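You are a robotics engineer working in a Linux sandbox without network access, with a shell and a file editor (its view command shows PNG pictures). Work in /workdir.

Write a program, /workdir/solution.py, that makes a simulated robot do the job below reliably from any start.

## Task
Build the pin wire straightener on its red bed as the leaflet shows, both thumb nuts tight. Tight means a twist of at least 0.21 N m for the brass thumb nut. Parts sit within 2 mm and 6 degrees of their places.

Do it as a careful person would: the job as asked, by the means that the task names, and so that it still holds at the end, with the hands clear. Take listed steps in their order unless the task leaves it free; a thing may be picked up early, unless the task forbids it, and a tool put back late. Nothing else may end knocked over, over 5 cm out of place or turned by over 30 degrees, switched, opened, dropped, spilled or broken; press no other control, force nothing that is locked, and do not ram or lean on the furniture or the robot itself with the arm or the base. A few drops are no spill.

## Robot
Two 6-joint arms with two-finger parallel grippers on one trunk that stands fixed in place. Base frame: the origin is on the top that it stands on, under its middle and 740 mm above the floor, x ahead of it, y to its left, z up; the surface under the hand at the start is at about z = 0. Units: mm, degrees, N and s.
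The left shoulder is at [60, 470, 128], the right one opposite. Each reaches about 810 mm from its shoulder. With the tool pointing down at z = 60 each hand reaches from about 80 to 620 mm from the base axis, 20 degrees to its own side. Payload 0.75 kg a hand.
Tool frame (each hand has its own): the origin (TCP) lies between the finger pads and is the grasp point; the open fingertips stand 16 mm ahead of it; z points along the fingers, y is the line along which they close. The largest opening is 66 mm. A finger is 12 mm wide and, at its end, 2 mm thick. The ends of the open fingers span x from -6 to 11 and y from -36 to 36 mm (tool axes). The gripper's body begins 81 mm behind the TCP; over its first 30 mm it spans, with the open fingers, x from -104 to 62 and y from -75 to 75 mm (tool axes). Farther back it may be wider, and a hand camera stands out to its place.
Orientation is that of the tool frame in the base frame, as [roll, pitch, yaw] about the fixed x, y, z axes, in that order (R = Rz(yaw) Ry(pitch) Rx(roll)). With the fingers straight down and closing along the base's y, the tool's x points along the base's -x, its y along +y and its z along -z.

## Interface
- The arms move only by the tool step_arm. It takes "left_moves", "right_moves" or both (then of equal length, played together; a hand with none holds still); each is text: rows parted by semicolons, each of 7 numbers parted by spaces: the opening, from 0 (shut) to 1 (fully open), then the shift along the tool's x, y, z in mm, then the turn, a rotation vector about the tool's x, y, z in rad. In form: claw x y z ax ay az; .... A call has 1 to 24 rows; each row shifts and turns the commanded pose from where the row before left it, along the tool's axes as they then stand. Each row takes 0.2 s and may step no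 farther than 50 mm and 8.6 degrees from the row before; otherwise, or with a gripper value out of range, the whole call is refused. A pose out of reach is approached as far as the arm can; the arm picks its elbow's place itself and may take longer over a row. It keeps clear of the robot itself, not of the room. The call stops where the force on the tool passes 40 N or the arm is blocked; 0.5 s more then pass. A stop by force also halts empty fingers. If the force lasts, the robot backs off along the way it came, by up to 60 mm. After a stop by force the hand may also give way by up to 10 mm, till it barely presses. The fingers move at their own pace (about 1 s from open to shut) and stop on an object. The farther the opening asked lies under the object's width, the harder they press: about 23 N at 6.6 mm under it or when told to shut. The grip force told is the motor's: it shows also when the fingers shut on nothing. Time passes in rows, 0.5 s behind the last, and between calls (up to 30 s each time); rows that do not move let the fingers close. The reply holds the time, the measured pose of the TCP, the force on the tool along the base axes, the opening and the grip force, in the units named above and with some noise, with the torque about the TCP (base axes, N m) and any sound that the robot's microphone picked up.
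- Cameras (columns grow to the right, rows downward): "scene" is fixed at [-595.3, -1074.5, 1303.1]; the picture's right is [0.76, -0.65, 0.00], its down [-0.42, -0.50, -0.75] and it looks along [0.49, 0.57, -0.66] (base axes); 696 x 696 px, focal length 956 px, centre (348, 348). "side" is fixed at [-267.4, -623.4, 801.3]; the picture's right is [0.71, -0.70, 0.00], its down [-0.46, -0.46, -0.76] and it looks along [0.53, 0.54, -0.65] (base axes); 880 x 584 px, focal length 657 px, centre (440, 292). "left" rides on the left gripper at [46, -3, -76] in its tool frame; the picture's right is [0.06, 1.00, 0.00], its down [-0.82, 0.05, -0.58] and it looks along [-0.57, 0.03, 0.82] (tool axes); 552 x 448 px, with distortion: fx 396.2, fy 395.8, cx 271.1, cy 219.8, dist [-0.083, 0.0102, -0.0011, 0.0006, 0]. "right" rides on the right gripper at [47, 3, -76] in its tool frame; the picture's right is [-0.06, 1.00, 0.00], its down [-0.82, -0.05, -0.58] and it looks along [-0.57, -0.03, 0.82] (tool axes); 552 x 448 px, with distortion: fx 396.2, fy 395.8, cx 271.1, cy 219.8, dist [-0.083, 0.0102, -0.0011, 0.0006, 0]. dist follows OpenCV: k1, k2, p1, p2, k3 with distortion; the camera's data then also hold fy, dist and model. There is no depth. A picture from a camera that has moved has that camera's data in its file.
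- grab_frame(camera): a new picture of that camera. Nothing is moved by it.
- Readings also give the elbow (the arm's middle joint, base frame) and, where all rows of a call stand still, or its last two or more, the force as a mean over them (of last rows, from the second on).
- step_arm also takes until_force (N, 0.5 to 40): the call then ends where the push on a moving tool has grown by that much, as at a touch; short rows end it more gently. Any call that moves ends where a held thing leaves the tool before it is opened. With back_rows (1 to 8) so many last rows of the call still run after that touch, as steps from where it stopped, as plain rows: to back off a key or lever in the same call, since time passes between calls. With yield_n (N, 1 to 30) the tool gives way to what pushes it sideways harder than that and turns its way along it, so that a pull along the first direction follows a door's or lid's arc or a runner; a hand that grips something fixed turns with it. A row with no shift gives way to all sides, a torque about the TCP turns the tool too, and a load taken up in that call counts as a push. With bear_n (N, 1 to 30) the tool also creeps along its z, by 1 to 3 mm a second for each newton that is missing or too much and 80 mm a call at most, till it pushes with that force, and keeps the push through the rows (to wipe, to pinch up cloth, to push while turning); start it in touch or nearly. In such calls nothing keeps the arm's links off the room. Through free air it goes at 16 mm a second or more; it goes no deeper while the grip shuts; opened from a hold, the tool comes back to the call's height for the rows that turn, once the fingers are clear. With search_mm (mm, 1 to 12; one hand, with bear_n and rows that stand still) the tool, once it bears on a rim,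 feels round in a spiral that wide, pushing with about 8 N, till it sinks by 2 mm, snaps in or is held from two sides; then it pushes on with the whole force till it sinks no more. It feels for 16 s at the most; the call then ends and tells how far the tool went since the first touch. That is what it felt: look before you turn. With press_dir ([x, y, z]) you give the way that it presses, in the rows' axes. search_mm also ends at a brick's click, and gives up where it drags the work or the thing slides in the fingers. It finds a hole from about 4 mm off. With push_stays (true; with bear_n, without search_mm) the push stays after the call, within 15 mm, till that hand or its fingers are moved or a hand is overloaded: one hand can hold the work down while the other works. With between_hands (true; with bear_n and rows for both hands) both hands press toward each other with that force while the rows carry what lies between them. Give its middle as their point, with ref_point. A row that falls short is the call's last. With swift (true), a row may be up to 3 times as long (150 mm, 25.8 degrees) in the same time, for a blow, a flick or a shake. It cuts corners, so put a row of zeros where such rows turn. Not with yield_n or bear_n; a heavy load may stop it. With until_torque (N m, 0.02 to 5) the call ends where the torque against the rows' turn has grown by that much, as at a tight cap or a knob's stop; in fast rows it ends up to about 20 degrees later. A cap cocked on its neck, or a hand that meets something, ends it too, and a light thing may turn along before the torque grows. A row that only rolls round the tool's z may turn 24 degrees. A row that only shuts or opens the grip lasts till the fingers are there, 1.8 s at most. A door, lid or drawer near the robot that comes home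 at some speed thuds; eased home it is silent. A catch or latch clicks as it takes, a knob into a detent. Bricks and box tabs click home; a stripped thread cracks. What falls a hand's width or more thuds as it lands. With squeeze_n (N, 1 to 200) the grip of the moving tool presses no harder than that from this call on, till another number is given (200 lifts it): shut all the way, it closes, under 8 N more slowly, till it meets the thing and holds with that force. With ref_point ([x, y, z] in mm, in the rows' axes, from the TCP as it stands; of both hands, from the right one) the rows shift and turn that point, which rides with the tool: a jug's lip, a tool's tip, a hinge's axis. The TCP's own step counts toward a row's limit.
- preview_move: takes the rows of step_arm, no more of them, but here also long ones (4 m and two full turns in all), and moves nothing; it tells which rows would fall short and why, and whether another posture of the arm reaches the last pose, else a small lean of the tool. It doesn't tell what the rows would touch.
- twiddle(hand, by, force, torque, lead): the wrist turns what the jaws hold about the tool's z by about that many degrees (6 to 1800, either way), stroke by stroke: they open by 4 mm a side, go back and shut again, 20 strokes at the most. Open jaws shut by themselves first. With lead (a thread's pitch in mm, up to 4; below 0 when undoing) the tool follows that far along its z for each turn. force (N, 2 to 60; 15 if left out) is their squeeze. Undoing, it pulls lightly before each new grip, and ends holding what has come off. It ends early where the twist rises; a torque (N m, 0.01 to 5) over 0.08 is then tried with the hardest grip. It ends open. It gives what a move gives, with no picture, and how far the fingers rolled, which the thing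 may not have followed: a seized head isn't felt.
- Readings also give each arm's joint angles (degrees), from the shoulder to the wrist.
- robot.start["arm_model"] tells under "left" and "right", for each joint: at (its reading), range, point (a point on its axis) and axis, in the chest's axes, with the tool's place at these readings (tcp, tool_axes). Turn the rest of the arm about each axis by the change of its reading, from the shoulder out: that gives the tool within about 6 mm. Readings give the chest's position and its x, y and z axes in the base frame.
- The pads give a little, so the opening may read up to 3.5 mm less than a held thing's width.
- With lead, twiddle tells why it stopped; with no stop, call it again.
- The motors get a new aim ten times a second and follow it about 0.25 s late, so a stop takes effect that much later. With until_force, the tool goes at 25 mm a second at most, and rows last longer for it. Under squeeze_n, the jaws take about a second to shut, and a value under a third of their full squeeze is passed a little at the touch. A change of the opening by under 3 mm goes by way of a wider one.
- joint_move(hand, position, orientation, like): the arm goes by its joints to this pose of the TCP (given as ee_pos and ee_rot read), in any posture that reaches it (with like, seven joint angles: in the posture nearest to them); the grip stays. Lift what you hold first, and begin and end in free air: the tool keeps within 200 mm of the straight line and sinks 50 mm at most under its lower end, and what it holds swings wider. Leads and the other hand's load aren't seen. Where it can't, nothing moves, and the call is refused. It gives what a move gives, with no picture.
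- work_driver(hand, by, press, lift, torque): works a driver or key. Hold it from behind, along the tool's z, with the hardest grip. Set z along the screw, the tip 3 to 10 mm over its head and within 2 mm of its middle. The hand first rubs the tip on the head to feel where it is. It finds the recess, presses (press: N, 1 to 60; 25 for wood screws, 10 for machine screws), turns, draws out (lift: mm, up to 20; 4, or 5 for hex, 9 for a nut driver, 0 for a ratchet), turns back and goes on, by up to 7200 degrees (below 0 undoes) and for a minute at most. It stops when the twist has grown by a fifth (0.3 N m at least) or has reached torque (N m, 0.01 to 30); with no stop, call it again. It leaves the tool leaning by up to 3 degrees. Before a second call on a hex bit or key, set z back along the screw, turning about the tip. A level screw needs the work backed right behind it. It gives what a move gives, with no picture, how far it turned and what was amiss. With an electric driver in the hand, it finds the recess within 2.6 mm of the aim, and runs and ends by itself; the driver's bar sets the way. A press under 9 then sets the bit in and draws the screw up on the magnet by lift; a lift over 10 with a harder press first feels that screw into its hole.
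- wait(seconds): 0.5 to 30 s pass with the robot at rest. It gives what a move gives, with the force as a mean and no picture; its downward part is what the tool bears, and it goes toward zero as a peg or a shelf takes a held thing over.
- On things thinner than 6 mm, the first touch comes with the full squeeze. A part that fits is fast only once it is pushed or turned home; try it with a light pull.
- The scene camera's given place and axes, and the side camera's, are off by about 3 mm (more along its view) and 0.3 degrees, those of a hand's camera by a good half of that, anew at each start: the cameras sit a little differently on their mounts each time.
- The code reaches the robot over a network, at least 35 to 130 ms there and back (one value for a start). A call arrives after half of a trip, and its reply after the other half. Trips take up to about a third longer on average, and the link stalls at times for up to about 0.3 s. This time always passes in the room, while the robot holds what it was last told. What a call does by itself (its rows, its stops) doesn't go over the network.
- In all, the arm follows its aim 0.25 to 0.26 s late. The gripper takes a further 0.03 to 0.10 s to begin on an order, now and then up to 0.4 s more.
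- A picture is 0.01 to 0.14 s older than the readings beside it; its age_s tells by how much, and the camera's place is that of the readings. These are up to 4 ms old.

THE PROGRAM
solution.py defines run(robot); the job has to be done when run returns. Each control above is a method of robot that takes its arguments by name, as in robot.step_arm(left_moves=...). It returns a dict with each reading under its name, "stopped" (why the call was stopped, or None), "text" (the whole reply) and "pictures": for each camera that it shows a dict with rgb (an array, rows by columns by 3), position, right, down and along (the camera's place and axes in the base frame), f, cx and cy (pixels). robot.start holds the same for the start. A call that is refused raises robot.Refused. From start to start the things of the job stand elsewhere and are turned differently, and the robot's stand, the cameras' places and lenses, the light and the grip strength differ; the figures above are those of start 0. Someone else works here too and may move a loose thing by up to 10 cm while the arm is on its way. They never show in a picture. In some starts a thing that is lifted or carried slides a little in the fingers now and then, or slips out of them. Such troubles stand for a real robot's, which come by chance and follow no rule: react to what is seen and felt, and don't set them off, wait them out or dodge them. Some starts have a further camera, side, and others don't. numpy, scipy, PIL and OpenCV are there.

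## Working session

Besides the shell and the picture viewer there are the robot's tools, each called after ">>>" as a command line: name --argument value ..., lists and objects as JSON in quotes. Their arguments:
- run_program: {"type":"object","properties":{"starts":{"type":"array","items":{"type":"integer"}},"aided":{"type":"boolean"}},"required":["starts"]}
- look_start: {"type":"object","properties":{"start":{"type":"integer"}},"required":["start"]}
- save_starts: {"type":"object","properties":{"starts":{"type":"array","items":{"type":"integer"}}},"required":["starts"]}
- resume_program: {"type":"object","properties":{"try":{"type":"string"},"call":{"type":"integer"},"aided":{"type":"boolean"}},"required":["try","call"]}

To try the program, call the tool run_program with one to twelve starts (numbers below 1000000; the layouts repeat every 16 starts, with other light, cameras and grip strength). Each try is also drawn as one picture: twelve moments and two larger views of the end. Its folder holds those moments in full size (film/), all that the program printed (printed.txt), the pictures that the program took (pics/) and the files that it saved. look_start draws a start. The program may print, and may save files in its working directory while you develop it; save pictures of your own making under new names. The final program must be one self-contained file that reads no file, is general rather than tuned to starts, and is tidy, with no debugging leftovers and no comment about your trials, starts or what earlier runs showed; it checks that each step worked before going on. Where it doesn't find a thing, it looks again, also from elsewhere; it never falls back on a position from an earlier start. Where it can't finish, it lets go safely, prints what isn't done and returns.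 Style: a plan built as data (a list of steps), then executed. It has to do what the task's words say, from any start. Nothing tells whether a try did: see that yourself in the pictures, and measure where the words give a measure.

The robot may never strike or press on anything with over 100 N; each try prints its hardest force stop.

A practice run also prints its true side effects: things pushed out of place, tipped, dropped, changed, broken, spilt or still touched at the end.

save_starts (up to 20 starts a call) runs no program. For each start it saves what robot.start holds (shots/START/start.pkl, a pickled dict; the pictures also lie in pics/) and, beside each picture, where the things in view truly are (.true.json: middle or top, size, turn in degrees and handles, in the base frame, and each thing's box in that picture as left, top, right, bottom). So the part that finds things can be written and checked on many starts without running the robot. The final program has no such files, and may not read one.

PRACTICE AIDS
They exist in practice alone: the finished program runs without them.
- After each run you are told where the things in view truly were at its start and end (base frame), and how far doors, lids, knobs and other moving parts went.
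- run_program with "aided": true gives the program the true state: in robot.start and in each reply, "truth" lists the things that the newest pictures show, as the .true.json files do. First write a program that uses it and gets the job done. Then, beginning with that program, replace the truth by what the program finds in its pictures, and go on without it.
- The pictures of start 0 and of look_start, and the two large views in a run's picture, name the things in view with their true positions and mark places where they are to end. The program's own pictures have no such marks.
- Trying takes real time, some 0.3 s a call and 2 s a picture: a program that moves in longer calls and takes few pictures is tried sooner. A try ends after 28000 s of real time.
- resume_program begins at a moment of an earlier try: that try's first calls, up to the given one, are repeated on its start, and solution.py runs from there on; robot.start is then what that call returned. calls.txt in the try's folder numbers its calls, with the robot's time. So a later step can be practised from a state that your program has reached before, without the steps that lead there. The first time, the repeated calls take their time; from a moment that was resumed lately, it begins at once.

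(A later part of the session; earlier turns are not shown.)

```bash
cd /workdir && cat src/10_core.py src/15_view.py src/20_arm.py
```

```text
"""Build the pin wire straightener on its red bed.

The arms' readings are some millimetres and degrees off, so each arm is first calibrated
with its hand camera against the five holes of the bare bed.  Every part is then looked at
just before it is taken, measured again in the fingers, steered over its place by feedback
on the readings, and looked at once more when it has been let go.

Units are mm and degrees.  Poses are 4 x 4 matrices in the base frame.
"""
import itertools
from dataclasses import dataclass, replace

import cv2
import numpy as np
from scipy.optimize import least_squares
from scipy.spatial.transform import Rotation

# ---------------------------------------------------------------------------------------
# The kit.  Places are given in the bed's frame, whose origin is on the table under its middle.
# ---------------------------------------------------------------------------------------

HOLES = np.array([(17.5, -56), (-17.5, -28), (17.5, 0), (-17.5, 28), (17.5, 56)])
STUDS = np.array([(0.0, -98), (0.0, 98)])
HOLE_RADIUS, HOLE_FLOOR, BED_TOP = 5.1, 6.0, 20.0
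POST_TOP, THREAD_START, STUD_TOP = 48.0, 61.5, 68.0
PLATE_HOLES, PLATE_BORES = np.vstack([HOLES, STUDS]), [5.6] * 5 + [4.6] * 2
RACK_SLOTS = np.array([(0.0, y) for y in (-84, -42, 0, 42, 84)])
RACK_FLOOR, RACK_TOP, STAND_TOP = 8.0, 26.0, 18.0
LEAFLET_WIDTH, LEAFLET_HEIGHT, LEAFLET_SETBACK, LEAFLET_DEPTH = 420.0, 273.0, 130.0, 195.0
# The share of the table that belongs to this kit: beyond it are walls and another kit.
WORK_DEPTH, WORK_LEFT, WORK_RIGHT = 400.0, 610.0, -520.0


@dataclass(frozen=True)
class Kind:
    """A kind of part.  A part's frame has its origin in the middle of its top face."""
    name: str
    count: int
    width: float
    length: float
    height: float
    grip: float  # how far under the top face the fingertips hold it
    face: float = 0.0  # radius of the top face of a round part
    bore: float = 0.0
    brass: bool = False


AXLE = Kind("axle", 5, 10, 10, 52, grip=22, face=3.7)
SPACER = Kind("spacer", 5, 19, 19, 9, grip=8, face=9.4, bore=5.5, brass=True)
ROLLER = Kind("roller", 5, 36, 36, 18, grip=17, face=17.8, bore=5.5)
PLATE = Kind("bridge plate", 1, 54, 228, 6, grip=6.5)
NUT = Kind("thumb nut", 2, 28, 28, 17, grip=11, face=13.3, bore=4.2, brass=True)
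UPTURNED_NUT = replace(NUT, grip=16, face=8.05, bore=4.55)  # lying on its head, with its collar up
RINGS = (SPACER, ROLLER, NUT, UPTURNED_NUT)


@dataclass(eq=False)
class Part:
    kind: Kind
    pose: np.ndarray
    quality: float = 1.0
    built: bool = False

    @property
    def place(self):
        return self.pose[:3, 3]

    @property
    def foot(self):
        return apply(self.pose, -UP * self.kind.height)

    @property
    def tumbled(self):
        """Whether an axle has fallen over, or a ring lies otherwise than flat on the table."""
        if self.kind is AXLE:
            return self.pose[2, 2] < 0.9
        return self.kind in RINGS and (self.pose[2, 2] < 0.997 or abs(self.place[2] - self.kind.height) > 3)

    def swap_ends(self):
        self.pose = self.pose @ shift(-UP * self.kind.height) @ turn("x", 180)


class Trouble(Exception):
    """An attempt went wrong; the step may be tried again."""


# ---------------------------------------------------------------------------------------
# Geometry
# ---------------------------------------------------------------------------------------

UP = np.array([0.0, 0.0, 1.0])


def turn(axis, degrees):
    """Pose(s) turned about one coordinate axis."""
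    angle = np.radians(degrees)
    i = "xyz".index(axis)
    j, k = (i + 1) % 3, (i + 2) % 3
    pose = np.zeros(np.shape(angle) + (4, 4))
    pose[..., i, i] = pose[..., 3, 3] = 1
    pose[..., j, j] = pose[..., k, k] = np.cos(angle)
    pose[..., k, j], pose[..., j, k] = np.sin(angle), -np.sin(angle)
    return pose


def shift(offset):
    """Pose(s) shifted by an offset."""
    offset = np.asarray(offset, float)
    pose = np.tile(np.eye(4), offset.shape[:-1] + (1, 1))
    pose[..., :3, 3] = offset
    return pose


def nudge(offset, degrees):
    """A pose from an offset and a rotation vector."""
    pose = shift(offset)
    pose[:3, :3] = Rotation.from_rotvec(np.radians(degrees)).as_matrix()
    return pose


def flat_pose(x, y, yaw):
    return shift([x, y, 0]) @ turn("z", yaw)


def inverse(pose):
    return np.linalg.inv(pose)


def apply(pose, points):
    """Points carried by one pose, or by each of several."""
    points = np.asarray(points, float)
    origin = pose[..., :3, 3] if points.ndim == 1 else pose[..., None, :3, 3]
    return points @ np.swapaxes(pose[..., :3, :3], -1, -2) + origin


def at_height(xy, z):
    xy = np.asarray(xy, float)[..., :2]
    return np.concatenate([xy, np.full(xy.shape[:-1] + (1,), float(z))], axis=-1)


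def norm(vectors):
    return np.linalg.norm(vectors, axis=-1)


def angle_of(pose):
    """How far a pose is turned, in degrees."""
    cosine = (np.trace(pose[..., :3, :3], axis1=-2, axis2=-1) - 1) / 2
    return np.degrees(np.arccos(np.clip(cosine, -1, 1)))


def yaw_of(pose):
    return np.degrees(np.arctan2(pose[1, 0], pose[0, 0]))


def tool_pose(place, yaw, lean=0.0, point=(0, 0, 0)):
    """The tool pointing down, leaning towards the heading `yaw`, with its `point` at `place`."""
    attitude = turn("z", yaw) @ turn("y", 180 - np.asarray(lean, float))
    return shift(place) @ attitude @ shift(-np.asarray(point, float))


# ---------------------------------------------------------------------------------------
# Pictures
# ---------------------------------------------------------------------------------------

FINGER_TIP = 16.5


def camera_pose(picture):
    pose = shift(picture["position"])
    axes = np.column_stack([picture["right"], picture["down"], picture["along"]])
    pose[:3, :3] = Rotation.from_matrix(axes).as_matrix()
    return pose


def finger_points(opening, back, end=(-2.5, 9.5)):
    """Points on both fingers' outlines, at these distances behind their tips (tool frame)."""
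    back = np.asarray(back, float)
    flare = np.minimum(back, 62)
    low, high, thick = np.minimum(end[0], -2.5 - 0.18 * flare), np.maximum(end[1], 9.5 + 0.3 * flare), 2.5 + 0.33 * flare
    points = [np.column_stack([low + across * (high - low), opening / 2 + deep * thick, FINGER_TIP - back])
              for across in np.linspace(0, 1, 4) for deep in (0, 1)]
    return np.array([np.vstack(points) * [1, sign, 1] for sign in (1, -1)])


class View:
    """A picture with its camera.  A hand camera's pose follows its arm's calibration."""

    def __init__(self, picture, arm=None, q=None, opening=None):
        self.picture, self.arm, self.q, self.opening = picture, arm, q, opening
        self.image = cv2.GaussianBlur(picture["rgb"], (0, 0), 0.6)
        self.focal = np.array([picture["f"], picture.get("fy", picture["f"])])
        self.centre = np.array([picture["cx"], picture["cy"]])
        self.distortion = np.array(picture.get("dist", np.zeros(5)), float)
        self.clear = np.full(self.image.shape[:2], 255, np.uint8)
        self.tint = np.ones(3)  # the table's colour in this camera
        self.update()

    def update(self):
        if self.arm is None:
            self.pose = camera_pose(self.picture)
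            return
        self.tool, self.tint = self.arm.pose_at(self.q), self.arm.tint
        self.pose = self.tool @ self.arm.camera_in_tool()
        self.clear[:] = 255
        for finger in finger_points(self.opening, [0, 25, 50, 62]):
            local = apply(inverse(self.arm.camera_in_tool()), finger)
            outline = cv2.convexHull(self.pixels(local).astype(np.int32))
            cv2.fillConvexPoly(self.clear, outline, 0)
            cv2.polylines(self.clear, [outline], True, 0, 7)

    def pixels(self, local):
        """Pixels of points in the camera's frame."""
        xy = local[..., :2] / np.maximum(local[..., 2:], 1.0)
        x, y = np.moveaxis(xy, -1, 0)
        k1, k2, p1, p2, _ = self.distortion
        r2 = np.minimum(x * x + y * y, 2.0)
        skew = np.stack([2 * p1 * x * y + p2 * (r2 + 2 * x * x), p1 * (r2 + 2 * y * y) + 2 * p2 * x * y], axis=-1)
        return (xy * (1 + k1 * r2 + k2 * r2 * r2)[..., None] + np.clip(skew, -0.01, 0.01)) * self.focal + self.centre

    def project(self, points):
        return self.pixels((points - self.pose[:3, 3]) @ self.pose[:3, :3])

    def on_level(self, pixels, z):
        """Where the rays of pixels meet the height z."""
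        flat = (np.reshape(pixels, (-1, 1, 2)) - self.centre) / self.focal
        flat = cv2.undistortPoints(flat, np.eye(3), self.distortion).reshape(-1, 2)
        rays = at_height(flat, 1) @ self.pose[:3, :3].T
        return self.pose[:3, 3] + rays * ((z - self.pose[2, 3]) / np.minimum(rays[:, 2:], -1e-3))

    def sample(self, pixels, image=None):
        """Colours at pixels, and whether each is in the picture and clear of the fingers."""
        image = self.image.astype(np.float32) if image is None else image
        shape = np.shape(pixels)[:-1]
        grid = np.clip(np.reshape(pixels, (shape[0], -1, 2)), -9, 9999).astype(np.float32)
        colours = cv2.remap(image, grid, None, cv2.INTER_LINEAR)
        seen = cv2.remap(self.clear, grid, None, cv2.INTER_LINEAR) == 255
        return colours.reshape(shape + image.shape[2:]), seen.reshape(shape)

    def shows(self, poses, points):
        """How well this camera would show each point from each of some poses, from 0 to 1."""
        local = apply(inverse(poses), points)
        _, seen = self.sample(self.pixels(local), self.clear)
        return seen * (local[..., 2] > 50) * np.clip((520 - norm(local)) / 170, 0, 1)

    def colours(self, points):
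        return self.sample(self.project(points))


def is_red(colours):
    red, green, blue = np.moveaxis(colours.astype(np.float32), -1, 0)
    return (red > 1.75 * green) & (red > 1.75 * blue) & (red > 35)


def table_tint(views, bed):
    """The colour that the table around the bed has in some views of one camera."""
    grid = apply(bed, at_height(np.mgrid[-200:160:10, -250:251:10].reshape(2, -1).T, 0))
    colours = np.vstack([colours[seen & ~is_red(colours)] + 1 for colours, seen in (view.colours(grid) for view in views)])
    return np.median(colours / colours[:, 1:2], axis=0) if len(colours) else np.ones(3)


def circle(radius, z=0.0, count=48):
    """An outline: points on a level circle, and a second point just beyond each."""
    angles = np.linspace(0, 2 * np.pi, count, endpoint=False) + np.array([[0], [0.01]])
    return np.stack([radius * np.cos(angles), radius * np.sin(angles), np.full_like(angles, z)], axis=-1)


def find_edges(view, outline, reach):
    """The strongest edge within `reach` pixels across each point of an outline."""
    pixels, beyond = view.project(outline)
    normals = (beyond - pixels)[:, ::-1] * [1, -1]
    normals /= norm(normals)[:, None] + 1e-12
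    offsets = np.arange(-reach - 1, reach + 1.01, 0.5)
    colours, seen = view.sample(pixels[:, None] + offsets[:, None] * normals[:, None])
    slope = norm(colours[:, 2:] - colours[:, :-2])
    peak, rows = slope[:, 1:-1].argmax(axis=1) + 1, np.arange(len(pixels))
    before, top, after = (slope[rows, peak + i] for i in (-1, 0, 1))
    offset = offsets[peak + 1] + 0.25 * (before - after) / np.minimum(before - 2 * top + after, -1e-6)
    seen = seen.all(axis=1)
    return pixels + offset[:, None] * normals, normals, seen & (top > 3) & (top >= np.maximum(before, after)), seen


def fit_outline(views, outline_at, guess, spread, reaches=(5, 3, 2)):
    """Fit the parameters of an outline, or of one outline for each view, to the edges in some views.

    Gives the parameters and the share of the visible outline that lies on an edge.
    """
    def outlines(values):
        outline = outline_at(values)
        return outline if outline.ndim == 4 else [outline] * len(views)

    guess = best = np.array(guess, float)
    for reach in reaches:
        edges = [find_edges(view, outline, reach) for view, outline in zip(views, outlines(best))]

        def misses(values):
            return np.concatenate([((view.project(outline[0]) - pixels) * normals).sum(axis=1)[found]
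                                   for view, outline, (pixels, normals, found, _) in zip(views, outlines(values), edges)])

        for _ in range(3):
            miss = misses(best)
            slopes = np.column_stack([(misses(best + step) - miss) / 1e-3 for step in np.diag(spread) * 1e-3])
            weights = 1 / (1 + (miss / (0.25 * reach)) ** 2) ** 2
            hessian = (slopes.T * weights) @ slopes + np.eye(len(best))
            best = best - spread * np.linalg.solve(hessian, slopes.T @ (weights * miss) + (best - guess) / spread)
    visible = sum(seen.sum() for *_, seen in edges)
    scale = views[0].focal[0] / norm(outlines(best)[0][0].mean(axis=0) - views[0].pose[:3, 3])
    return best, (np.abs(misses(best)) < max(0.9, 0.45 * scale)).sum() / max(visible, 0.4 * len(edges[0][3]))


# ---------------------------------------------------------------------------------------
# An arm
# ---------------------------------------------------------------------------------------

FULL_OPENING = 66.0
JOINT_LOW = np.array([-170, -88, 14, -85, 12, -168])
JOINT_HIGH = np.array([170, 78, 162, 85, 122, 168])
# How far each joint rests from its aim after turning forward, and after turning back.
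LAG_FORWARD = np.array([-0.15, -0.25, -0.55, -0.2, -0.25, -0.2])
LAG_BACK = np.array([0.15, 1.45, 0.6, 0.2, 0.25, 0.2])
STIFFNESS = 800.0  # N of push per radian that the aim lies under what the tool touches, as seen from the shoulder
# What calibration may find: joint offsets, camera shift and turn, base shift and tilt.
ERROR_SPREAD = np.array([1.0] * 3 + [3.0] * 3 + [1.5] * 3 + [0.15] * 3 + [5.0] * 3 + [0.4] * 2)


class Arm:
    """Kinematics, calibration and motion of one arm.

    Joint angles are those of the ideal linkage that gives the read pose.  The methods take and
    give true poses: the read ones corrected by the calibration in `errors`.
    """

    def __init__(self, robot, hand):
        self.robot, self.hand = robot, hand
        self.side = 1 if hand == "left" else -1
        model = robot.start["arm_model"][hand]
        points = np.array(model["point"])
        self.shoulder = points[1] + robot.start["chest position"]
        self.links = norm(np.diff([points[1], points[3], points[5], model["tcp"]], axis=0))
        self.errors = np.zeros(len(ERROR_SPREAD))
        self.tint = np.ones(3)
        self.opening = FULL_OPENING
        self.held = None
        self.biases = [np.zeros(3)]
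        self.lag = (LAG_FORWARD + LAG_BACK) / 2
        self.reply = robot.start
        picture = robot.start["pictures"][hand]
        self.mount = inverse(self._read_pose()) @ camera_pose(picture)
        self.mount[:3, 3] = 46.45, -2.8 * self.side, -76.1
        self.biases = [(camera_pose(picture) @ inverse(self.mount) - self._read_pose())[:3, 3]]
        self.q = self._solve(self._read_pose())

    # Kinematics

    def frames(self, q):
        """The ideal linkage's elbow, wrist and tool poses."""
        a, b, c, d, e, f = np.moveaxis(q, -1, 0)
        upper, fore, hand = (shift(UP * length) for length in self.links)
        elbow = shift(self.shoulder) @ turn("z", a) @ turn("y", b) @ upper
        wrist = elbow @ turn("y", c) @ fore
        return elbow, wrist, wrist @ turn("z", d) @ turn("y", e) @ turn("z", f) @ hand

    def _solve(self, pose):
        """The ideal linkage's joint angles, elbow up; NaN well beyond its reach."""
        upper, fore, hand = self.links
        x, y, z = np.moveaxis(apply(pose, -UP * hand) - self.shoulder, -1, 0)
        cosine = (x * x + y * y + z * z - upper ** 2 - fore ** 2) / (2 * upper * fore)
        c = np.where(cosine < 1.02, np.arccos(np.clip(cosine, -1, 1)), np.nan)
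        b = np.arctan2(np.hypot(x, y), z) - np.arctan2(fore * np.sin(c), upper + fore * np.cos(c))
        a, b, c = np.degrees([np.arctan2(y, x), b, c])
        w = turn("y", -b - c) @ turn("z", -a) @ pose
        wrist = np.degrees([np.arctan2(w[..., 1, 2], w[..., 0, 2]),
                            np.arctan2(np.hypot(w[..., 0, 2], w[..., 1, 2]), w[..., 2, 2]),
                            np.arctan2(w[..., 2, 1], -w[..., 2, 0])])
        return np.stack([a, b, c, *wrist], axis=-1)

    def _base(self, errors):
        return nudge(self.shoulder + errors[12:15], [*errors[15:], 0]) @ shift(-self.shoulder)

    def pose_at(self, q, errors=None):
        errors = self.errors if errors is None else errors
        return self._base(errors) @ self.frames(q + errors[:6])[2]

    def camera_in_tool(self, errors=None):
        errors = self.errors if errors is None else errors
        return shift(errors[6:9]) @ self.mount @ nudge([0, 0, 0], errors[9:12])

    def joints_for(self, pose):
        return self._solve(inverse(self._base(self.errors)) @ pose) - self.errors[:6]

    def reaches(self, pose, spare=0.0):
        q = self.joints_for(pose)
        return np.all((q > JOINT_LOW + spare) & (q < JOINT_HIGH - spare), axis=-1)

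    def heading_to(self, place):
        offset = np.asarray(place)[:2] - self.shoulder[:2]
        return np.degrees(np.arctan2(offset[1], offset[0]))

    # Readings

    def _read_pose(self):
        pose = shift(self.reply[self.hand + "_ee_pos"] + np.mean(self.biases, axis=0))
        pose[:3, :3] = Rotation.from_euler("xyz", self.reply[self.hand + "_ee_rot"], degrees=True).as_matrix()
        return pose

    @property
    def pose(self):
        return self.pose_at(self.q)

    @property
    def width(self):
        return self.reply[self.hand + "_grip_width"]

    @property
    def push(self):
        """The upward force on the tool, which the joints' friction hardly blurs."""
        return self.reply[self.hand + "_contact_force"][2]

    @property
    def twist(self):
        """The torque that holds the tool back from turning clockwise, in N m."""
        return self.reply[self.hand + "_ft_torque"][2]

    def _take_reply(self, reply, aims):
        """Note the readings, and where in its play each joint now rests."""
        self.reply = reply
        before, self.q = self.q, self._solve(self._read_pose())
        steps = np.diff(np.vstack([before - self.lag, aims]), axis=0)
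        expected, travel = self.lag, 0
        for step in steps:
            last, expected = expected, np.clip(expected - step, LAG_FORWARD, LAG_BACK)
            travel = travel + np.abs(step + expected - last)
        moved, asked = self.q - before, steps.sum(axis=0)
        lag = np.clip(self.q - aims[-1], LAG_FORWARD, LAG_BACK)
        lag = np.where((moved > 0.2) & (asked > 0), LAG_FORWARD, lag)
        lag = np.where((moved < -0.2) & (asked < 0), LAG_BACK, lag)
        self.lag = np.where((travel > 2) & (not reply["stopped"]), expected, lag)
        TRACE(self, before, aims[-1])

    def look(self):
        """A picture taken at rest."""
        self.rest()
        picture = self.robot.grab_frame(camera=self.hand)["pictures"][self.hand]
        return View(picture, self, self._solve(camera_pose(picture) @ inverse(self.mount)), self.width)

    def learn_bias(self, view):
        """The position reading has a constant bias that the camera's data do not have."""
        self.biases.append(self.frames(view.q)[2][:3, 3] - self.reply[self.hand + "_ee_pos"])

    # Motion

    def _rows(self, aims):
        poses = self.frames(np.vstack([self.q - self.lag, aims]))[2]
        steps = inverse(poses[:-1]) @ poses[1:]
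        turns = Rotation.from_matrix(steps[:, :3, :3]).as_rotvec()
        rows = np.column_stack([np.full(len(steps), self.opening / FULL_OPENING), steps[:, :3, 3], turns])
        return {self.hand + "_moves": ";".join(" ".join(f"{v:.5f}" for v in row) for row in rows)}

    def send(self, aims, **options):
        """Lead the aim through a list of joint angles."""
        aims = np.array(aims)
        if not np.isfinite(aims).all():
            raise Trouble("a pose is out of reach")
        for chunk in np.array_split(aims, -(-len(aims) // 24)):
            try:
                reply = self.robot.step_arm(**self._rows(chunk), **options)
            except self.robot.Refused as refusal:
                raise Trouble(f"a move was refused ({refusal})") from refusal
            self._take_reply(reply, chunk)
            if self.reply["stopped"]:
                break
        return self.reply

    def rest(self, rows=1, **options):
        return self.send([self.q - self.lag] * rows, **options)

    def set_opening(self, opening, rows=1, **options):
        self.opening = float(np.clip(opening, 0, FULL_OPENING))
        return self.rest(rows, **options)

    def _aim_for(self, goal, heading):
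        """The aim that brings the joints to `goal` when they arrive turning the way of `heading`."""
        edge = np.where(heading > 0, LAG_FORWARD, LAG_BACK)
        return goal - self.lag - (edge - self.lag) * np.clip(np.abs(heading) / 0.12, 0, 1)

    def follow(self, path, pace=40.0, **options):
        """Move along a dense path of joint angles that starts at the present ones, easing in and out."""
        poses = self.frames(path)[2]
        steps = inverse(poses[:-1]) @ poses[1:]
        effort = np.append(0, np.cumsum(np.maximum(norm(steps[:, :3, 3]) / pace, angle_of(steps) / 6.5) + 1e-9))
        count = int(np.ceil(effort[-1])) + (2 if effort[-1] > 0.5 else 0)
        speed = np.minimum(1, np.minimum(np.arange(1, count + 1), np.arange(count, 0, -1)) / 3)
        along = np.cumsum(speed) / speed.sum() * effort[-1]
        goals = np.column_stack([np.interp(along, effort, joint) for joint in path.T])
        lead = self._aim_for(path[-1], path[-1] - path[int(0.7 * (len(path) - 1))]) - path[-1]
        blend = np.minimum(1, np.arange(1, count + 1) / min(count, 3))[:, None]
        return self.send(goals - self.lag * (1 - blend) + lead * blend, **options)

    def line_to(self, pose):
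        """Joint angles along the straight line to a pose."""
        start, share = self.pose, np.linspace(0, 1, 12)[:, None]
        poses = shift(start[:3, 3] + share * (pose[:3, 3] - start[:3, 3]))
        spin = Rotation.from_matrix(pose[:3, :3] @ start[:3, :3].T).as_rotvec()
        poses[:, :3, :3] = Rotation.from_rotvec(share * spin).as_matrix() @ start[:3, :3]
        path = self.joints_for(poses)
        if not np.all(np.abs(np.diff(path, axis=0)) < 45):
            raise Trouble("a pose is out of reach")
        return path

    def move(self, pose, pace=20.0, **options):
        return self.follow(self.line_to(pose), pace, **options)

    def steer(self, pose):
        """One small step towards a pose that takes up most of the play of each joint that has to reverse."""
        step = inverse(self.pose) @ pose
        goal = self.q + (self.joints_for(pose) - self.q) / max(1, norm(step[:3, 3]) / 25, angle_of(step) / 4.5)
        self.send([0.6 * self._aim_for(goal, goal - self.q) + 0.4 * (goal - self.lag)])

    def ease(self, wanted=2.0):
        """Raise the aim by as much as makes the tool push harder than wanted."""
        if self.push > wanted + 2:
            rise = (self.push - wanted) * norm((self.pose[:3, 3] - self.shoulder)[:2]) / STIFFNESS
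            self.send([self.joints_for(shift(UP * rise) @ self.pose) - self.lag])

    def retreat(self, pose):
        """Move to a pose, and make sure that the tool has risen that far."""
        for _ in range(3):
            self.move(pose, 10)
            if self.pose[2, 3] > pose[2, 3] - 10:
                break

    def lift(self, rise):
        self.retreat(shift(UP * rise) @ self.pose)

    def roll(self, degrees, pace, **options):
        """Turn the last joint alone; clockwise from above is positive."""
        shares = np.linspace(0, 1, 1 + int(np.ceil(abs(degrees) / pace + 1e-6)))[1:, None]
        return self.send(self.q - self.lag + shares * [0, 0, 0, 0, 0, degrees], **options)
```

```bash
cd /workdir && cat src/60_build.py src/70_run.py
```

```text
# ---------------------------------------------------------------------------------------
# Taking a part and putting it in its place
# ---------------------------------------------------------------------------------------

@dataclass(frozen=True)
class Step:
    """One thing to do to one part on the bed."""
    verb: str
    kind: Kind
    seat: tuple  # the part's place in the bed's frame
    entry: float  # height of its underside where it first meets the hole, axle, stud or thread
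    floor: float  # height of its underside at the end

    def __str__(self):
        return f"{self.verb} the {self.kind.name} at ({self.seat[0]:g}, {self.seat[1]:g}) on the bed"

    @property
    def rise(self):
        """How far above its place the part begins to go down."""
        return self.entry - self.floor + HOVER

    @property
    def caught(self):
        """The height under which the part can only drop into its place."""
        return self.floor + 2.5 if self.kind in (PLATE, NUT) else self.entry - 6


def guide(held, seat, aside=(0, 0)):
    """A function that gives, for each height of a held part's underside, the tool's pose that has it over a seat."""
    return lambda underside: (shift(UP * (underside + held.kind.height - seat[2, 3])) @ seat
                              @ shift([*aside, 0]) @ inverse(held.pose))


ATTEMPTS = 8
TOUCH = 5.0  # N by which the push grows when the tool is held up
# Where to aim beside the believed place when a part doesn't go in: ahead and sideways of the hand.
ASIDES = [(0, 0), (0, 0), (1.2, 0), (-1.2, 0), (0, 1.2), (0, -1.2), (1.3, 1.3), (-1.3, -1.3), (1.3, -1.3), (-1.3, 1.3)]
PITCH, HEAD_HEIGHT = 1.25, 10.0
WRIST_SWING, NUT_OPENING = 155.0, NUT.width + 16
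# The twist to go for, and the least that leaves 0.21 N m after the wrist's friction.
TIGHT, TIGHT_ENOUGH = 0.36, 0.29


class Fitter(Scout):
    """Carries out the steps."""

    def __init__(self, robot):
        super().__init__(robot)
        self.shunned = []  # tool poses from which the present step has gone wrong
        self.trail = []  # places where its part has been

    def goal(self, step, underside=None):
        """The pose of a step's part with its underside at a height; by default, in its place."""
        underside = step.floor if underside is None else underside
        return self.bench.bed @ shift([*step.seat, underside + step.kind.height])

    # Fine moves.  `tool_at` gives the tool's pose for each height of a point on it.

    def centre(self, arm, tool_at, point, height, tolerance, tries, limit):
        """Steer a point of the tool over its place while it sinks to a height, unless it is held up."""
        for _ in range(tries):
            now = apply(arm.pose, point)
            miss = norm((apply(tool_at(now[2]), point) - now)[:2])
            LOG("   centre", miss, now[2] - height, arm.push)
            if (miss < tolerance and abs(now[2] - height) < 2) or arm.push > limit:
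                break
            arm.steer(tool_at(height if now[2] < height - 1.5 else max(height - 0.5, now[2] - 2 - (now[2] - height) / 3)))

    def sink(self, arm, tool_at, point, height, stride, limit):
        """Lower a point of the tool step by step, until it is at a height or is held up; gives where it ends."""
        now, owed = apply(arm.pose, point)[2], 0.0
        while now > height + 0.7 and arm.push < limit and owed < 20:
            wanted = max(now - min(stride, 1.5 + (now - height) / 3), height - 1)
            arm.steer(tool_at(wanted))
            now = apply(arm.pose, point)[2]
            owed = max(0.0, owed + now - wanted)
            LOG("   sink", apply(arm.pose, point) - apply(tool_at(height), point), arm.reply[arm.hand + "_contact_force"])
        return now

    # Taking

    def sight(self, part, view):
        """Correct a part's place from a close view; gives whether it is there."""
        if part.kind is AXLE and part.tumbled:
            middle = part.pose @ shift(-UP * AXLE.height / 2)
            middle, support = refit([view], axle_outline(view, middle), middle, [0.1, 4, 2, 3, 0.1], (9, 5, 3, 2))
            pose = middle @ shift(UP * AXLE.height / 2)
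        elif part.kind is AXLE:
            top = find_axle_top(view, part.place, 8)
            pose, support = (part.pose, 0) if top is None else (shift(top - part.place) @ part.pose, 1)
        else:
            self.note_rings(view, part.place, 110)
            kinds = (NUT, UPTURNED_NUT) if part.kind.name == NUT.name else (part.kind,)
            pose, support, part.kind = max(((*find_face(view, kind, part.pose, 14), kind) for kind in kinds), key=lambda fit: fit[1])
        LOG("  sight", part.kind.name, part.place, pose[:3, 3], support)
        if support > 0.55:
            part.pose = pose
        return support > 0.55

    def take(self, part, stance):
        arm, kind, opening = stance.arm, part.kind, pick_opening(part)
        self.trail.append(part.place)
        arm.opening = opening
        self.travel(arm, stance.tool(part.pose) @ shift(-UP * LOOK_BACK))
        view = arm.look()
        found = self.sight(part, view)
        keep_view("look_" + kind.name, view, part=part.pose)
        grasp = stance.tool(part.pose)
        depth = apply(grasp, TIP)[2]
        self.shunned.append(grasp)
        if not found:
            self.bench.parts.remove(part)
            raise Trouble(f"the {kind.name} is not where it was")
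        if part.kind is not kind:
            raise Trouble(f"what was taken for a {kind.name} lies otherwise or is something else")
        beside = [solid for solid in self.bench.solids(without=part) if solid.top > depth]
        if not arm.reaches(grasp, -3) or clearance(arm, arm.joints_for(grasp)[None], hand_points(opening), beside, 1) < -SLACK - 1.5:
            raise Trouble(f"there is no room to take the {kind.name} that way")

        def tool_at(height):
            return grasp @ shift(UP * (height - depth) / grasp[2, 2])

        above = part.place[2] + (12 if part.tumbled else 4)
        arm.move(tool_at(above + 14), 12)
        self.centre(arm, tool_at, TIP, above, 1.5, 7, arm.push + TOUCH)
        down = self.sink(arm, tool_at, TIP, depth, 6, arm.push + TOUCH) < depth + 3
        arm.ease(4)
        if down:
            arm.set_opening(0)
            arm.rest(2)
        LOG("  grip", down, arm.width, arm.reply[arm.hand + "_finger_force"], (inverse(grasp) @ arm.pose)[:3, 3])
        held = self.find_grip(arm, part, stance) if abs(arm.width - kind.width + 1) < 3.5 else None
        if held is None or norm((held - stance.held)[:2, 3]) > 6:
            keep_view("miss_" + kind.name, arm.look(), part=part.pose)
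            arm.set_opening(opening)
            arm.retreat(grasp @ shift(-UP * LOOK_BACK))
            raise Trouble(f"the fingers did not close well on the {kind.name}")
        self.bench.parts.remove(part)
        self.shunned.pop()
        arm.held = Part(kind, held)
        if not self.on_studs(arm):
            arm.lift(LIFT)
        self.check_held(arm)

    def find_grip(self, arm, part, stance):
        """The pose in the tool's frame of a part just gripped.  The fingers have centred it, and squared it, where it lay."""
        view, held = arm.look(), inverse(arm.pose) @ part.pose @ turn("z", stance.spin)
        attitude = turn("y", np.degrees(np.arctan2(-held[0, 2], -held[2, 2])) - 180)
        held = shift(held[:3, 3] * [1, 0, 1]) @ attitude @ turn("z", 90 * round(yaw_of(inverse(attitude) @ held) / 90))
        if part.kind is not AXLE:
            seen, support = find_face(view, part.kind, view.tool @ held, 10)
            LOG("  in hand", (inverse(held) @ inverse(view.tool) @ seen)[:3, 3], support)
            if support > 0.55:
                held = inverse(view.tool) @ seen
        keep_view("shut_" + part.kind.name, view, held=held)
        return held

    def still_holds(self, arm):
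        """Whether the held part is still in the fingers.  If not they are opened, to let go of anything else."""
        kind, here = arm.held.kind, arm.pose[:3, 3]
        self.trail += list(np.linspace(self.trail[-1] if self.trail else here, here, 4))
        if arm.width < kind.width - 5:
            held, arm.held = arm.held, None
            arm.set_opening(release_opening(kind))
            keep_view("slip_" + kind.name, arm.look(), held=held.pose)
        return arm.held is not None

    def check_held(self, arm):
        name = arm.held.kind.name
        if not self.still_holds(arm):
            raise Trouble(f"the {name} slipped out of the fingers")

    def fetch(self, step):
        """Take a part of a step's kind, the nearest to its place if it can be, by way of the table if need be; gives the arm."""
        kind, goal = step.kind, self.goal(step)[:3, 3]
        if self.missing([kind]):
            self.spots.clear()
            self.search([NUT, UPTURNED_NUT] if kind is NUT else [kind], trail=self.trail, most=12)
        for part in self.bench.loose(UPTURNED_NUT) if kind is NUT else []:
            self.turn_over(part)
        parts = sorted(self.bench.loose(kind), key=lambda part: (not part.tumbled, norm(part.place - goal)))
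        for part in parts:
            cost, stances, spot = self.plan_fetch(part, step)
            if part.tumbled and kind is AXLE:
                part.swap_ends()
                other = self.plan_fetch(part, step)
                if other[0] < cost:
                    cost, stances, spot = other
                else:
                    part.swap_ends()
            LOG("STEP", step, part.place, cost, stances and (stances[0].arm.hand, int(np.degrees(np.arctan2(-stances[0].held[0, 2], -stances[0].held[2, 2]))), int(stances[0].spin), int(stances[1].spin)), None if spot is None else spot[:3, 3])
            if stances:
                self.take(part, stances[0])
                if spot is None:
                    return stances[0].arm
                self.set_down(stances[1], spot)
                return self.fetch(step)
        self.bench.parts = [part for part in self.bench.parts if part not in parts]
        raise Trouble(f"no hand can bring a {kind.name} to its place" if parts else f"no {kind.name} is to be seen")

    def plan_fetch(self, part, step):
        """The cheapest way to start a part on its way: the cost, the stances, and the spot where it is first set down, if any."""
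        goal, kind = self.goal(step), part.kind
        best, tried = (np.inf, None, None), 0
        if kind is AXLE or not part.tumbled:
            stances, cost = plan_transfer(self.arms, self.bench, part, goal, step.rise, self.shunned)
            best = cost, stances, None
        if best[0] < 70 or (kind is AXLE and not part.tumbled):
            return best
        for spot in free_spots(self.bench, kind, (goal[:3, 3] + part.place) / 2, lying=kind is AXLE)[:40]:
            onward = plan_transfer(self.arms, self.bench, Part(kind, spot), goal, step.rise)[1]
            if onward < 45:
                stances, cost = plan_transfer(self.arms, self.bench, part, spot, LIFT, self.shunned)
                if cost + onward < best[0]:
                    best = cost + onward, stances, spot
                tried += 1
                if tried >= (12 if best[2] is None else 4):
                    break
        return best

    def turn_over(self, part):
        """Set an upturned nut on its rim, take it anew from the side of its head, and set it on its collar."""
        stance, place, yaw = plan_turn(self.arms, self.bench, part, self.shunned)
        LOG("TURN", part.place, stance.arm.hand, stance.cost, place, yaw)
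        arm, pad = stance.arm, TIP - UP * 5.5
        self.take(part, stance)
        head = apply(arm.held.pose, -UP * (NUT.height - HEAD_HEIGHT / 2))
        self.lay(arm, tool_pose(place, yaw, SWING[-1], head) @ arm.held.pose)
        nut, place = Part(NUT, arm.pose @ arm.held.pose), at_height(apply(arm.pose, head), place[2])
        nut.swap_ends()
        self.let_go(arm, 0)
        # The open fingers stay on both sides of the rim, so that it can't roll away.
        arm.follow(arm.joints_for(tool_pose(place + UP * 3, yaw, SWING[::-1], pad)), 10)
        self.centre(arm, lambda z: tool_pose(at_height(place, z), yaw, SWING[0], pad), pad, place[2], 1.5, 6, arm.push + TOUCH)
        arm.set_opening(0)
        arm.rest(2)
        arm.held = Part(NUT, inverse(arm.pose) @ nut.pose)
        keep_view("rim", arm.look(), held=arm.held.pose)
        arm.lift(LIFT)
        self.check_held(arm)
        self.clear_hands()

    # Putting

    def measure_grip(self, arm):
        """See how a ring or the plate now sits in the fingers."""
        part, view = arm.held, arm.look()
        believed = view.tool @ part.pose
        seen, support = find_face(view, part.kind, believed, 10)
        change = inverse(believed) @ seen
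        LOG("  hover", change[:3, 3], np.degrees(Rotation.from_matrix(change[:3, :3]).as_rotvec()), support)
        keep_view("hover_" + part.kind.name, view, held=part.pose, bed=self.bench.bed)
        if support > 0.55:
            part.pose = part.pose @ change

    def measure_foot(self, arm, tool_at, step, limit):
        """See where a held axle's foot is, by holding it in front of the dark hole."""
        part, hole, height = arm.held, self.goal(step, step.entry - AXLE.height)[:3, 3], 14
        camera = apply(tool_at(step.entry + height), arm.mount[:3, 3]) - hole
        for ahead in (0, 3.5, -3.5, 7, -7):
            aside = shift(at_height(camera * ((height + 1.5) / (camera[2] - height) - (4.9 + ahead) / norm(camera[:2])), 0))
            self.centre(arm, lambda z: aside @ tool_at(z), part.foot, step.entry + height, 1.5, 5, limit)
            view = arm.look()
            keep_view("hover_axle", view, held=part.pose, bed=self.bench.bed)
            seen = find_axle_foot(view, apply(view.tool, part.foot), hole)
            if seen is not None:
                part.pose = shift((apply(inverse(view.tool), seen) - part.foot) * [1, 0, 1]) @ part.pose
                return

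    def lower_part(self, arm, step, seat):
        """Lower an axle or a ring into its place, drawing back and aiming anew where it is held up; gives whether it went in."""
        part, limit = arm.held, arm.push + TOUCH
        for aside in ASIDES:
            self.check_held(arm)
            unmeasured = part.pose
            if part.kind is AXLE:
                self.measure_foot(arm, guide(part, seat), step, limit)
            else:
                self.measure_grip(arm)
            tool_at = guide(part, seat, aside)
            self.centre(arm, tool_at, part.foot, step.entry + 3, 0.6, 12, limit)
            height = self.sink(arm, tool_at, part.foot, step.entry - 4.5, 2, limit)
            if height < step.entry - 3:
                height = self.sink(arm, tool_at, part.foot, step.floor, 5, limit)
                if height > step.floor + 2:
                    height = self.sink(arm, tool_at, part.foot, step.floor, 2, limit + TOUCH)
            self.check_held(arm)
            if height < step.caught:
                return True
            LOG("  STALL", height - step.entry)
            keep_view("stall_" + part.kind.name, arm.look(), held=part.pose, bed=self.bench.bed)
            if height > step.entry + 1.8:
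                # Touching early means that the part has slid down in the fingers, which looked like a shift.
                part.pose = unmeasured @ shift(UP * (step.entry - height))
            arm.ease()
            arm.retreat(tool_at(step.entry + 16))
        return False

    def on_studs(self, arm):
        """Whether an arm holds the plate where a stud may be through it."""
        offset = apply(inverse(self.bench.bed) @ arm.pose, arm.held.foot)
        return arm.held.kind is PLATE and norm(offset[:2]) < 8 and offset[2] < STUD_TOP + 3

    def lower_plate(self, arm, step, seat):
        """Work the plate down over the studs and then the axles; gives whether it went on.

        Drawn back it would hook on a stud, so where it is held up it is only levelled and shifted a little.
        """
        part, free, asides, held_up = arm.held, min(arm.push, 0), itertools.cycle(ASIDES), True
        for _ in range(2 * len(ASIDES)):
            self.check_held(arm)
            self.measure_grip(arm)
            ends = apply(arm.pose @ part.pose, at_height(STUDS, -PLATE.height))[:, 2]
            top, tool_at = min(ends.max(), step.entry + 1), guide(part, seat)
            LOG("  ends", ends)
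            if held_up or np.ptp(ends) > 4:
                tool_at = guide(part, seat, next(asides))
                self.centre(arm, tool_at, part.foot, top + 2, 0.6, 12 if top > step.entry else 4, free + TOUCH)
            stage = step.entry - 6 if top > step.entry - 2.5 else step.floor
            height = self.sink(arm, tool_at, part.foot, stage, 2 if stage > step.floor else 4, free + 2.5 * TOUCH)
            if height < step.caught + 2:
                self.check_held(arm)
                return True
            held_up = height > stage + 2 or top < step.entry + 1 and stage > step.floor
            if held_up:
                LOG("  STALL", height - step.entry)
                arm.ease(free + 2)
        return False

    def insert(self, arm, step):
        """Bring the held part over its place and lower it as far as it goes."""
        kind = step.kind
        stance = best_stance(arm, arm.held.pose, Part(kind, self.goal(step)), self.bench.solids(), step.rise, self.shunned)
        if not np.isfinite(stance.cost):
            raise Trouble(f"the {kind.name} can't be put in its place as it is held")
        seat = self.goal(step) @ turn("z", stance.spin)
        if not self.on_studs(arm):
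            self.travel(arm, guide(arm.held, seat)(step.entry + HOVER))
        if not (self.lower_plate if kind is PLATE else self.lower_part)(arm, step, seat):
            self.shunned.append(arm.pose)
            raise Trouble(f"the {kind.name} does not go into its place")

    def let_go(self, arm, rise):
        kind, arm.held = arm.held.kind, None
        arm.ease()
        arm.set_opening(release_opening(kind))
        if rise:
            arm.lift(rise)

    def lay(self, arm, pose):
        """Lower the held part until it rests on the table at a pose."""
        part, level = arm.held, pose[2, 3]

        def tool_at(height):
            return shift(UP * (height - level)) @ pose @ inverse(part.pose)

        self.travel(arm, tool_at(level + LIFT))
        self.check_held(arm)
        limit = arm.push + TOUCH
        self.sink(arm, tool_at, part.place, level + 6, 8, limit)
        self.sink(arm, tool_at, part.place, level - 8, 2.5, limit)
        self.check_held(arm)

    def set_down(self, stance, spot):
        self.lay(stance.arm, spot @ turn("z", stance.spin))
        self.bench.parts.append(Part(stance.arm.held.kind, spot))
        self.let_go(stance.arm, LIFT)

    def clear_hands(self):
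        """Set whatever a hand still holds down on the table.  A plate that is on the studs stays there."""
        for arm in self.arms:
            if arm.held and self.on_studs(arm):
                self.let_go(arm, LIFT)
            if arm.held and self.still_holds(arm):
                kind, solids = arm.held.kind, self.bench.solids()
                spots = free_spots(self.bench, kind, arm.pose[:3, 3])[:12]
                stances = [best_stance(arm, arm.held.pose, Part(kind, spot), solids, LIFT) for spot in spots]
                if not any(np.isfinite(stance.cost) for stance in stances):
                    raise Trouble(f"there is no room to set the {kind.name} down")
                self.set_down(*min(zip(stances, spots), key=lambda option: option[0].cost))

    def shows_in_place(self, view, step):
        goal = self.goal(step)
        if step.kind is AXLE:
            top = find_axle_top(view, goal[:3, 3], 5)
            LOG("  check", None if top is None else top - goal[:3, 3])
            return top is not None and norm(top - goal[:3, 3]) < 3
        seen, support = fit_face(view, step.kind, goal)
        LOG("  check", (seen - goal)[:3, 3], support)
        return support > 0.35 and norm((seen - goal)[:3, 3]) < 2 and has_colour_of(step.kind, view, seen)

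    def confirm(self, step):
        """Enter a step's part as built if it shows in its place, from where the nearer hand is or else from farther off."""
        part = Part(step.kind, self.goal(step), built=True)
        arm = min(self.arms, key=lambda arm: norm(arm.pose[:3, 3] - part.place))
        views = [arm.look()]
        keep_view("done_" + step.kind.name, views[0], part=part.pose, bed=self.bench.bed)
        self.bench.parts.append(part)
        for turned in (25, -25, None):
            if views[-1] and self.shows_in_place(views[-1], step):
                return True
            views.append(turned and self.look_at(arm, part.place, turned, 0, 190))
        self.bench.parts.remove(part)
        if step.kind is PLATE:
            self.note_resting_plate(filter(None, views))
        return False

    def put(self, step):
        # A part that left the fingers over its place may have fallen into it.
        was_there = any(norm((place - self.goal(step)[:3, 3])[:2]) < 40 for place in self.trail)
        if was_there and self.missing([step.kind]) and self.confirm(step):
            return
        arm = self.fetch(step)
        self.insert(arm, step)
        self.let_go(arm, step.rise + 15)
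        if not self.confirm(step):
            raise Trouble(f"the {step.kind.name} does not show in its place")

    # The thumb nuts

    def nut_height(self, view, step, underside):
        """The height of the underside of a nut on its stud, as seen near a guess; the guess if it doesn't show."""
        guess = self.goal(step, underside)
        seen, support = find_face(view, NUT, guess, 8)
        ray, miss = seen[:3, 3] - view.pose[:3, 3], (guess - seen)[:2, 3]
        along = miss @ ray[:2] / (ray[:2] @ ray[:2])
        LOG("  nut", underside + along * ray[2], support, norm(miss - along * ray[:2]))
        return underside + along * ray[2] if support > 0.55 and norm(miss - along * ray[:2]) < 2 else underside

    def twist_home(self, arm):
        """Turn a seated nut on in small steps until the twist is high or the fingers slide; gives the twist reached."""
        twists, most = [0.0, 0.0], 0.0
        while len(twists) < 24 and most < TIGHT and arm.q[5] < JOINT_HIGH[5] - 3:
            arm.roll(2, 1.1)
            twists.append(arm.twist)
            most = max(most, np.mean(twists[-3:]))
        LOG("   tighten", arm.q[5], np.array(twists[2:]), arm.reply[arm.hand + "_finger_force"])
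        return most

    def tighten(self, step):
        """Turn a nut down its stud by strokes of the wrist, looking at its height after each, until it is tight."""
        stud, point, underside = self.goal(step)[:3, 3], UP * FINGER_TIP, step.entry
        arm = min(self.arms, key=lambda arm: norm((stud - arm.shoulder)[:2]) - 100 * self.in_the_way(arm)
                  + 1000 * ~arm.reaches(tool_pose(stud + UP * 60, arm.heading_to(stud)), 20))

        def tool_at(tips):
            return tool_pose(at_height(stud, tips), arm.heading_to(stud) + WRIST_SWING, 0, point)

        arm.opening = NUT_OPENING
        self.travel(arm, tool_at(underside + NUT.height + 20))
        underside = self.nut_height(arm.look(), step, underside)
        for _ in range(14):
            tips = underside + NUT.height - NUT.grip
            self.centre(arm, tool_at, point, tips, 1.0, 9, arm.push + TOUCH)
            arm.ease()
            arm.set_opening(0)
            arm.rest(2)
            if abs(arm.width - NUT.width + 1) > 3.5:
                arm.set_opening(NUT_OPENING)
                raise Trouble("the fingers did not close on the thumb nut")
            if underside > step.entry - 1:
                # A light push starts the thread.
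                self.sink(arm, tool_at, point, tips - 4, 1.5, arm.push + 3)
            start = arm.q[5]
            stopped = arm.roll(WRIST_SWING - start, 20, until_torque=0.15)["stopped"]
            LOG("  stroke", start, arm.q[5], bool(stopped), arm.twist, arm.reply[arm.hand + "_contact_force"], arm.width)
            underside = max(step.floor, underside - PITCH * (arm.q[5] - start) / 360)
            twist = self.twist_home(arm) if stopped and underside < step.floor + 2 else 0.0
            arm.set_opening(NUT_OPENING)
            view = arm.look()
            keep_view("stroke", view, part=self.goal(step, underside))
            underside = self.nut_height(view, step, underside)
            if twist > TIGHT_ENOUGH and underside < step.floor + 1.5:
                self.bench.built(NUT)[-1].pose = self.goal(step)
                arm.lift(LIFT)
                return
            arm.roll(-WRIST_SWING - arm.q[5], 22)
        raise Trouble("the thumb nut does not come tight")

    def do(self, step):
        """Carry out a step; after a mishap, clear the hands and try again."""
        self.shunned, self.trail = [], []
        for _ in range(ATTEMPTS):
            try:
                self.clear_hands()
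                return getattr(self, step.verb)(step)
            except Trouble as trouble:
                LOG("TROUBLE", trouble)
                checkpoint(self, "trouble")
                mishap = trouble
        raise mishap

    def withdraw(self):
        """Leave the hands empty and clear of the work."""
        for _ in range(3):
            try:
                self.clear_hands()
                return self.park()
            except Trouble as trouble:
                mishap = trouble
        raise mishap


def make_plan():
    """The leaflet's steps in its order.  The middle rollers go first, while there is room for the fingers."""
    axle_top = HOLE_FLOOR + AXLE.height
    plan = [Step("put", AXLE, tuple(hole), BED_TOP, HOLE_FLOOR) for hole in HOLES]
    plan += [Step("put", SPACER, tuple(hole), axle_top, BED_TOP) for hole in HOLES]
    plan += [Step("put", ROLLER, tuple(hole), axle_top, BED_TOP + SPACER.height) for hole in HOLES[[2, 1, 3, 0, 4]]]
    plan += [Step("put", PLATE, (0, 0), STUD_TOP, POST_TOP)]
    for stud in STUDS:
        plan += [Step("put", NUT, tuple(stud), STUD_TOP, THREAD_START),
                 Step("tighten", NUT, tuple(stud), THREAD_START, POST_TOP + PLATE.height)]
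    return plan



def run(robot):
    fitter, steps = Fitter(robot), make_plan()
    try:
        fitter.find_bed()
        fitter.survey()
        while steps:
            fitter.do(steps[0])
            steps.pop(0)
    except Trouble as trouble:
        print(f"Stopped because {trouble}. Not done: {'; '.join(map(str, steps))}.")
    try:
        fitter.withdraw()
    except Trouble as trouble:
        print(f"The hands are not clear of the work, because {trouble}.")
```

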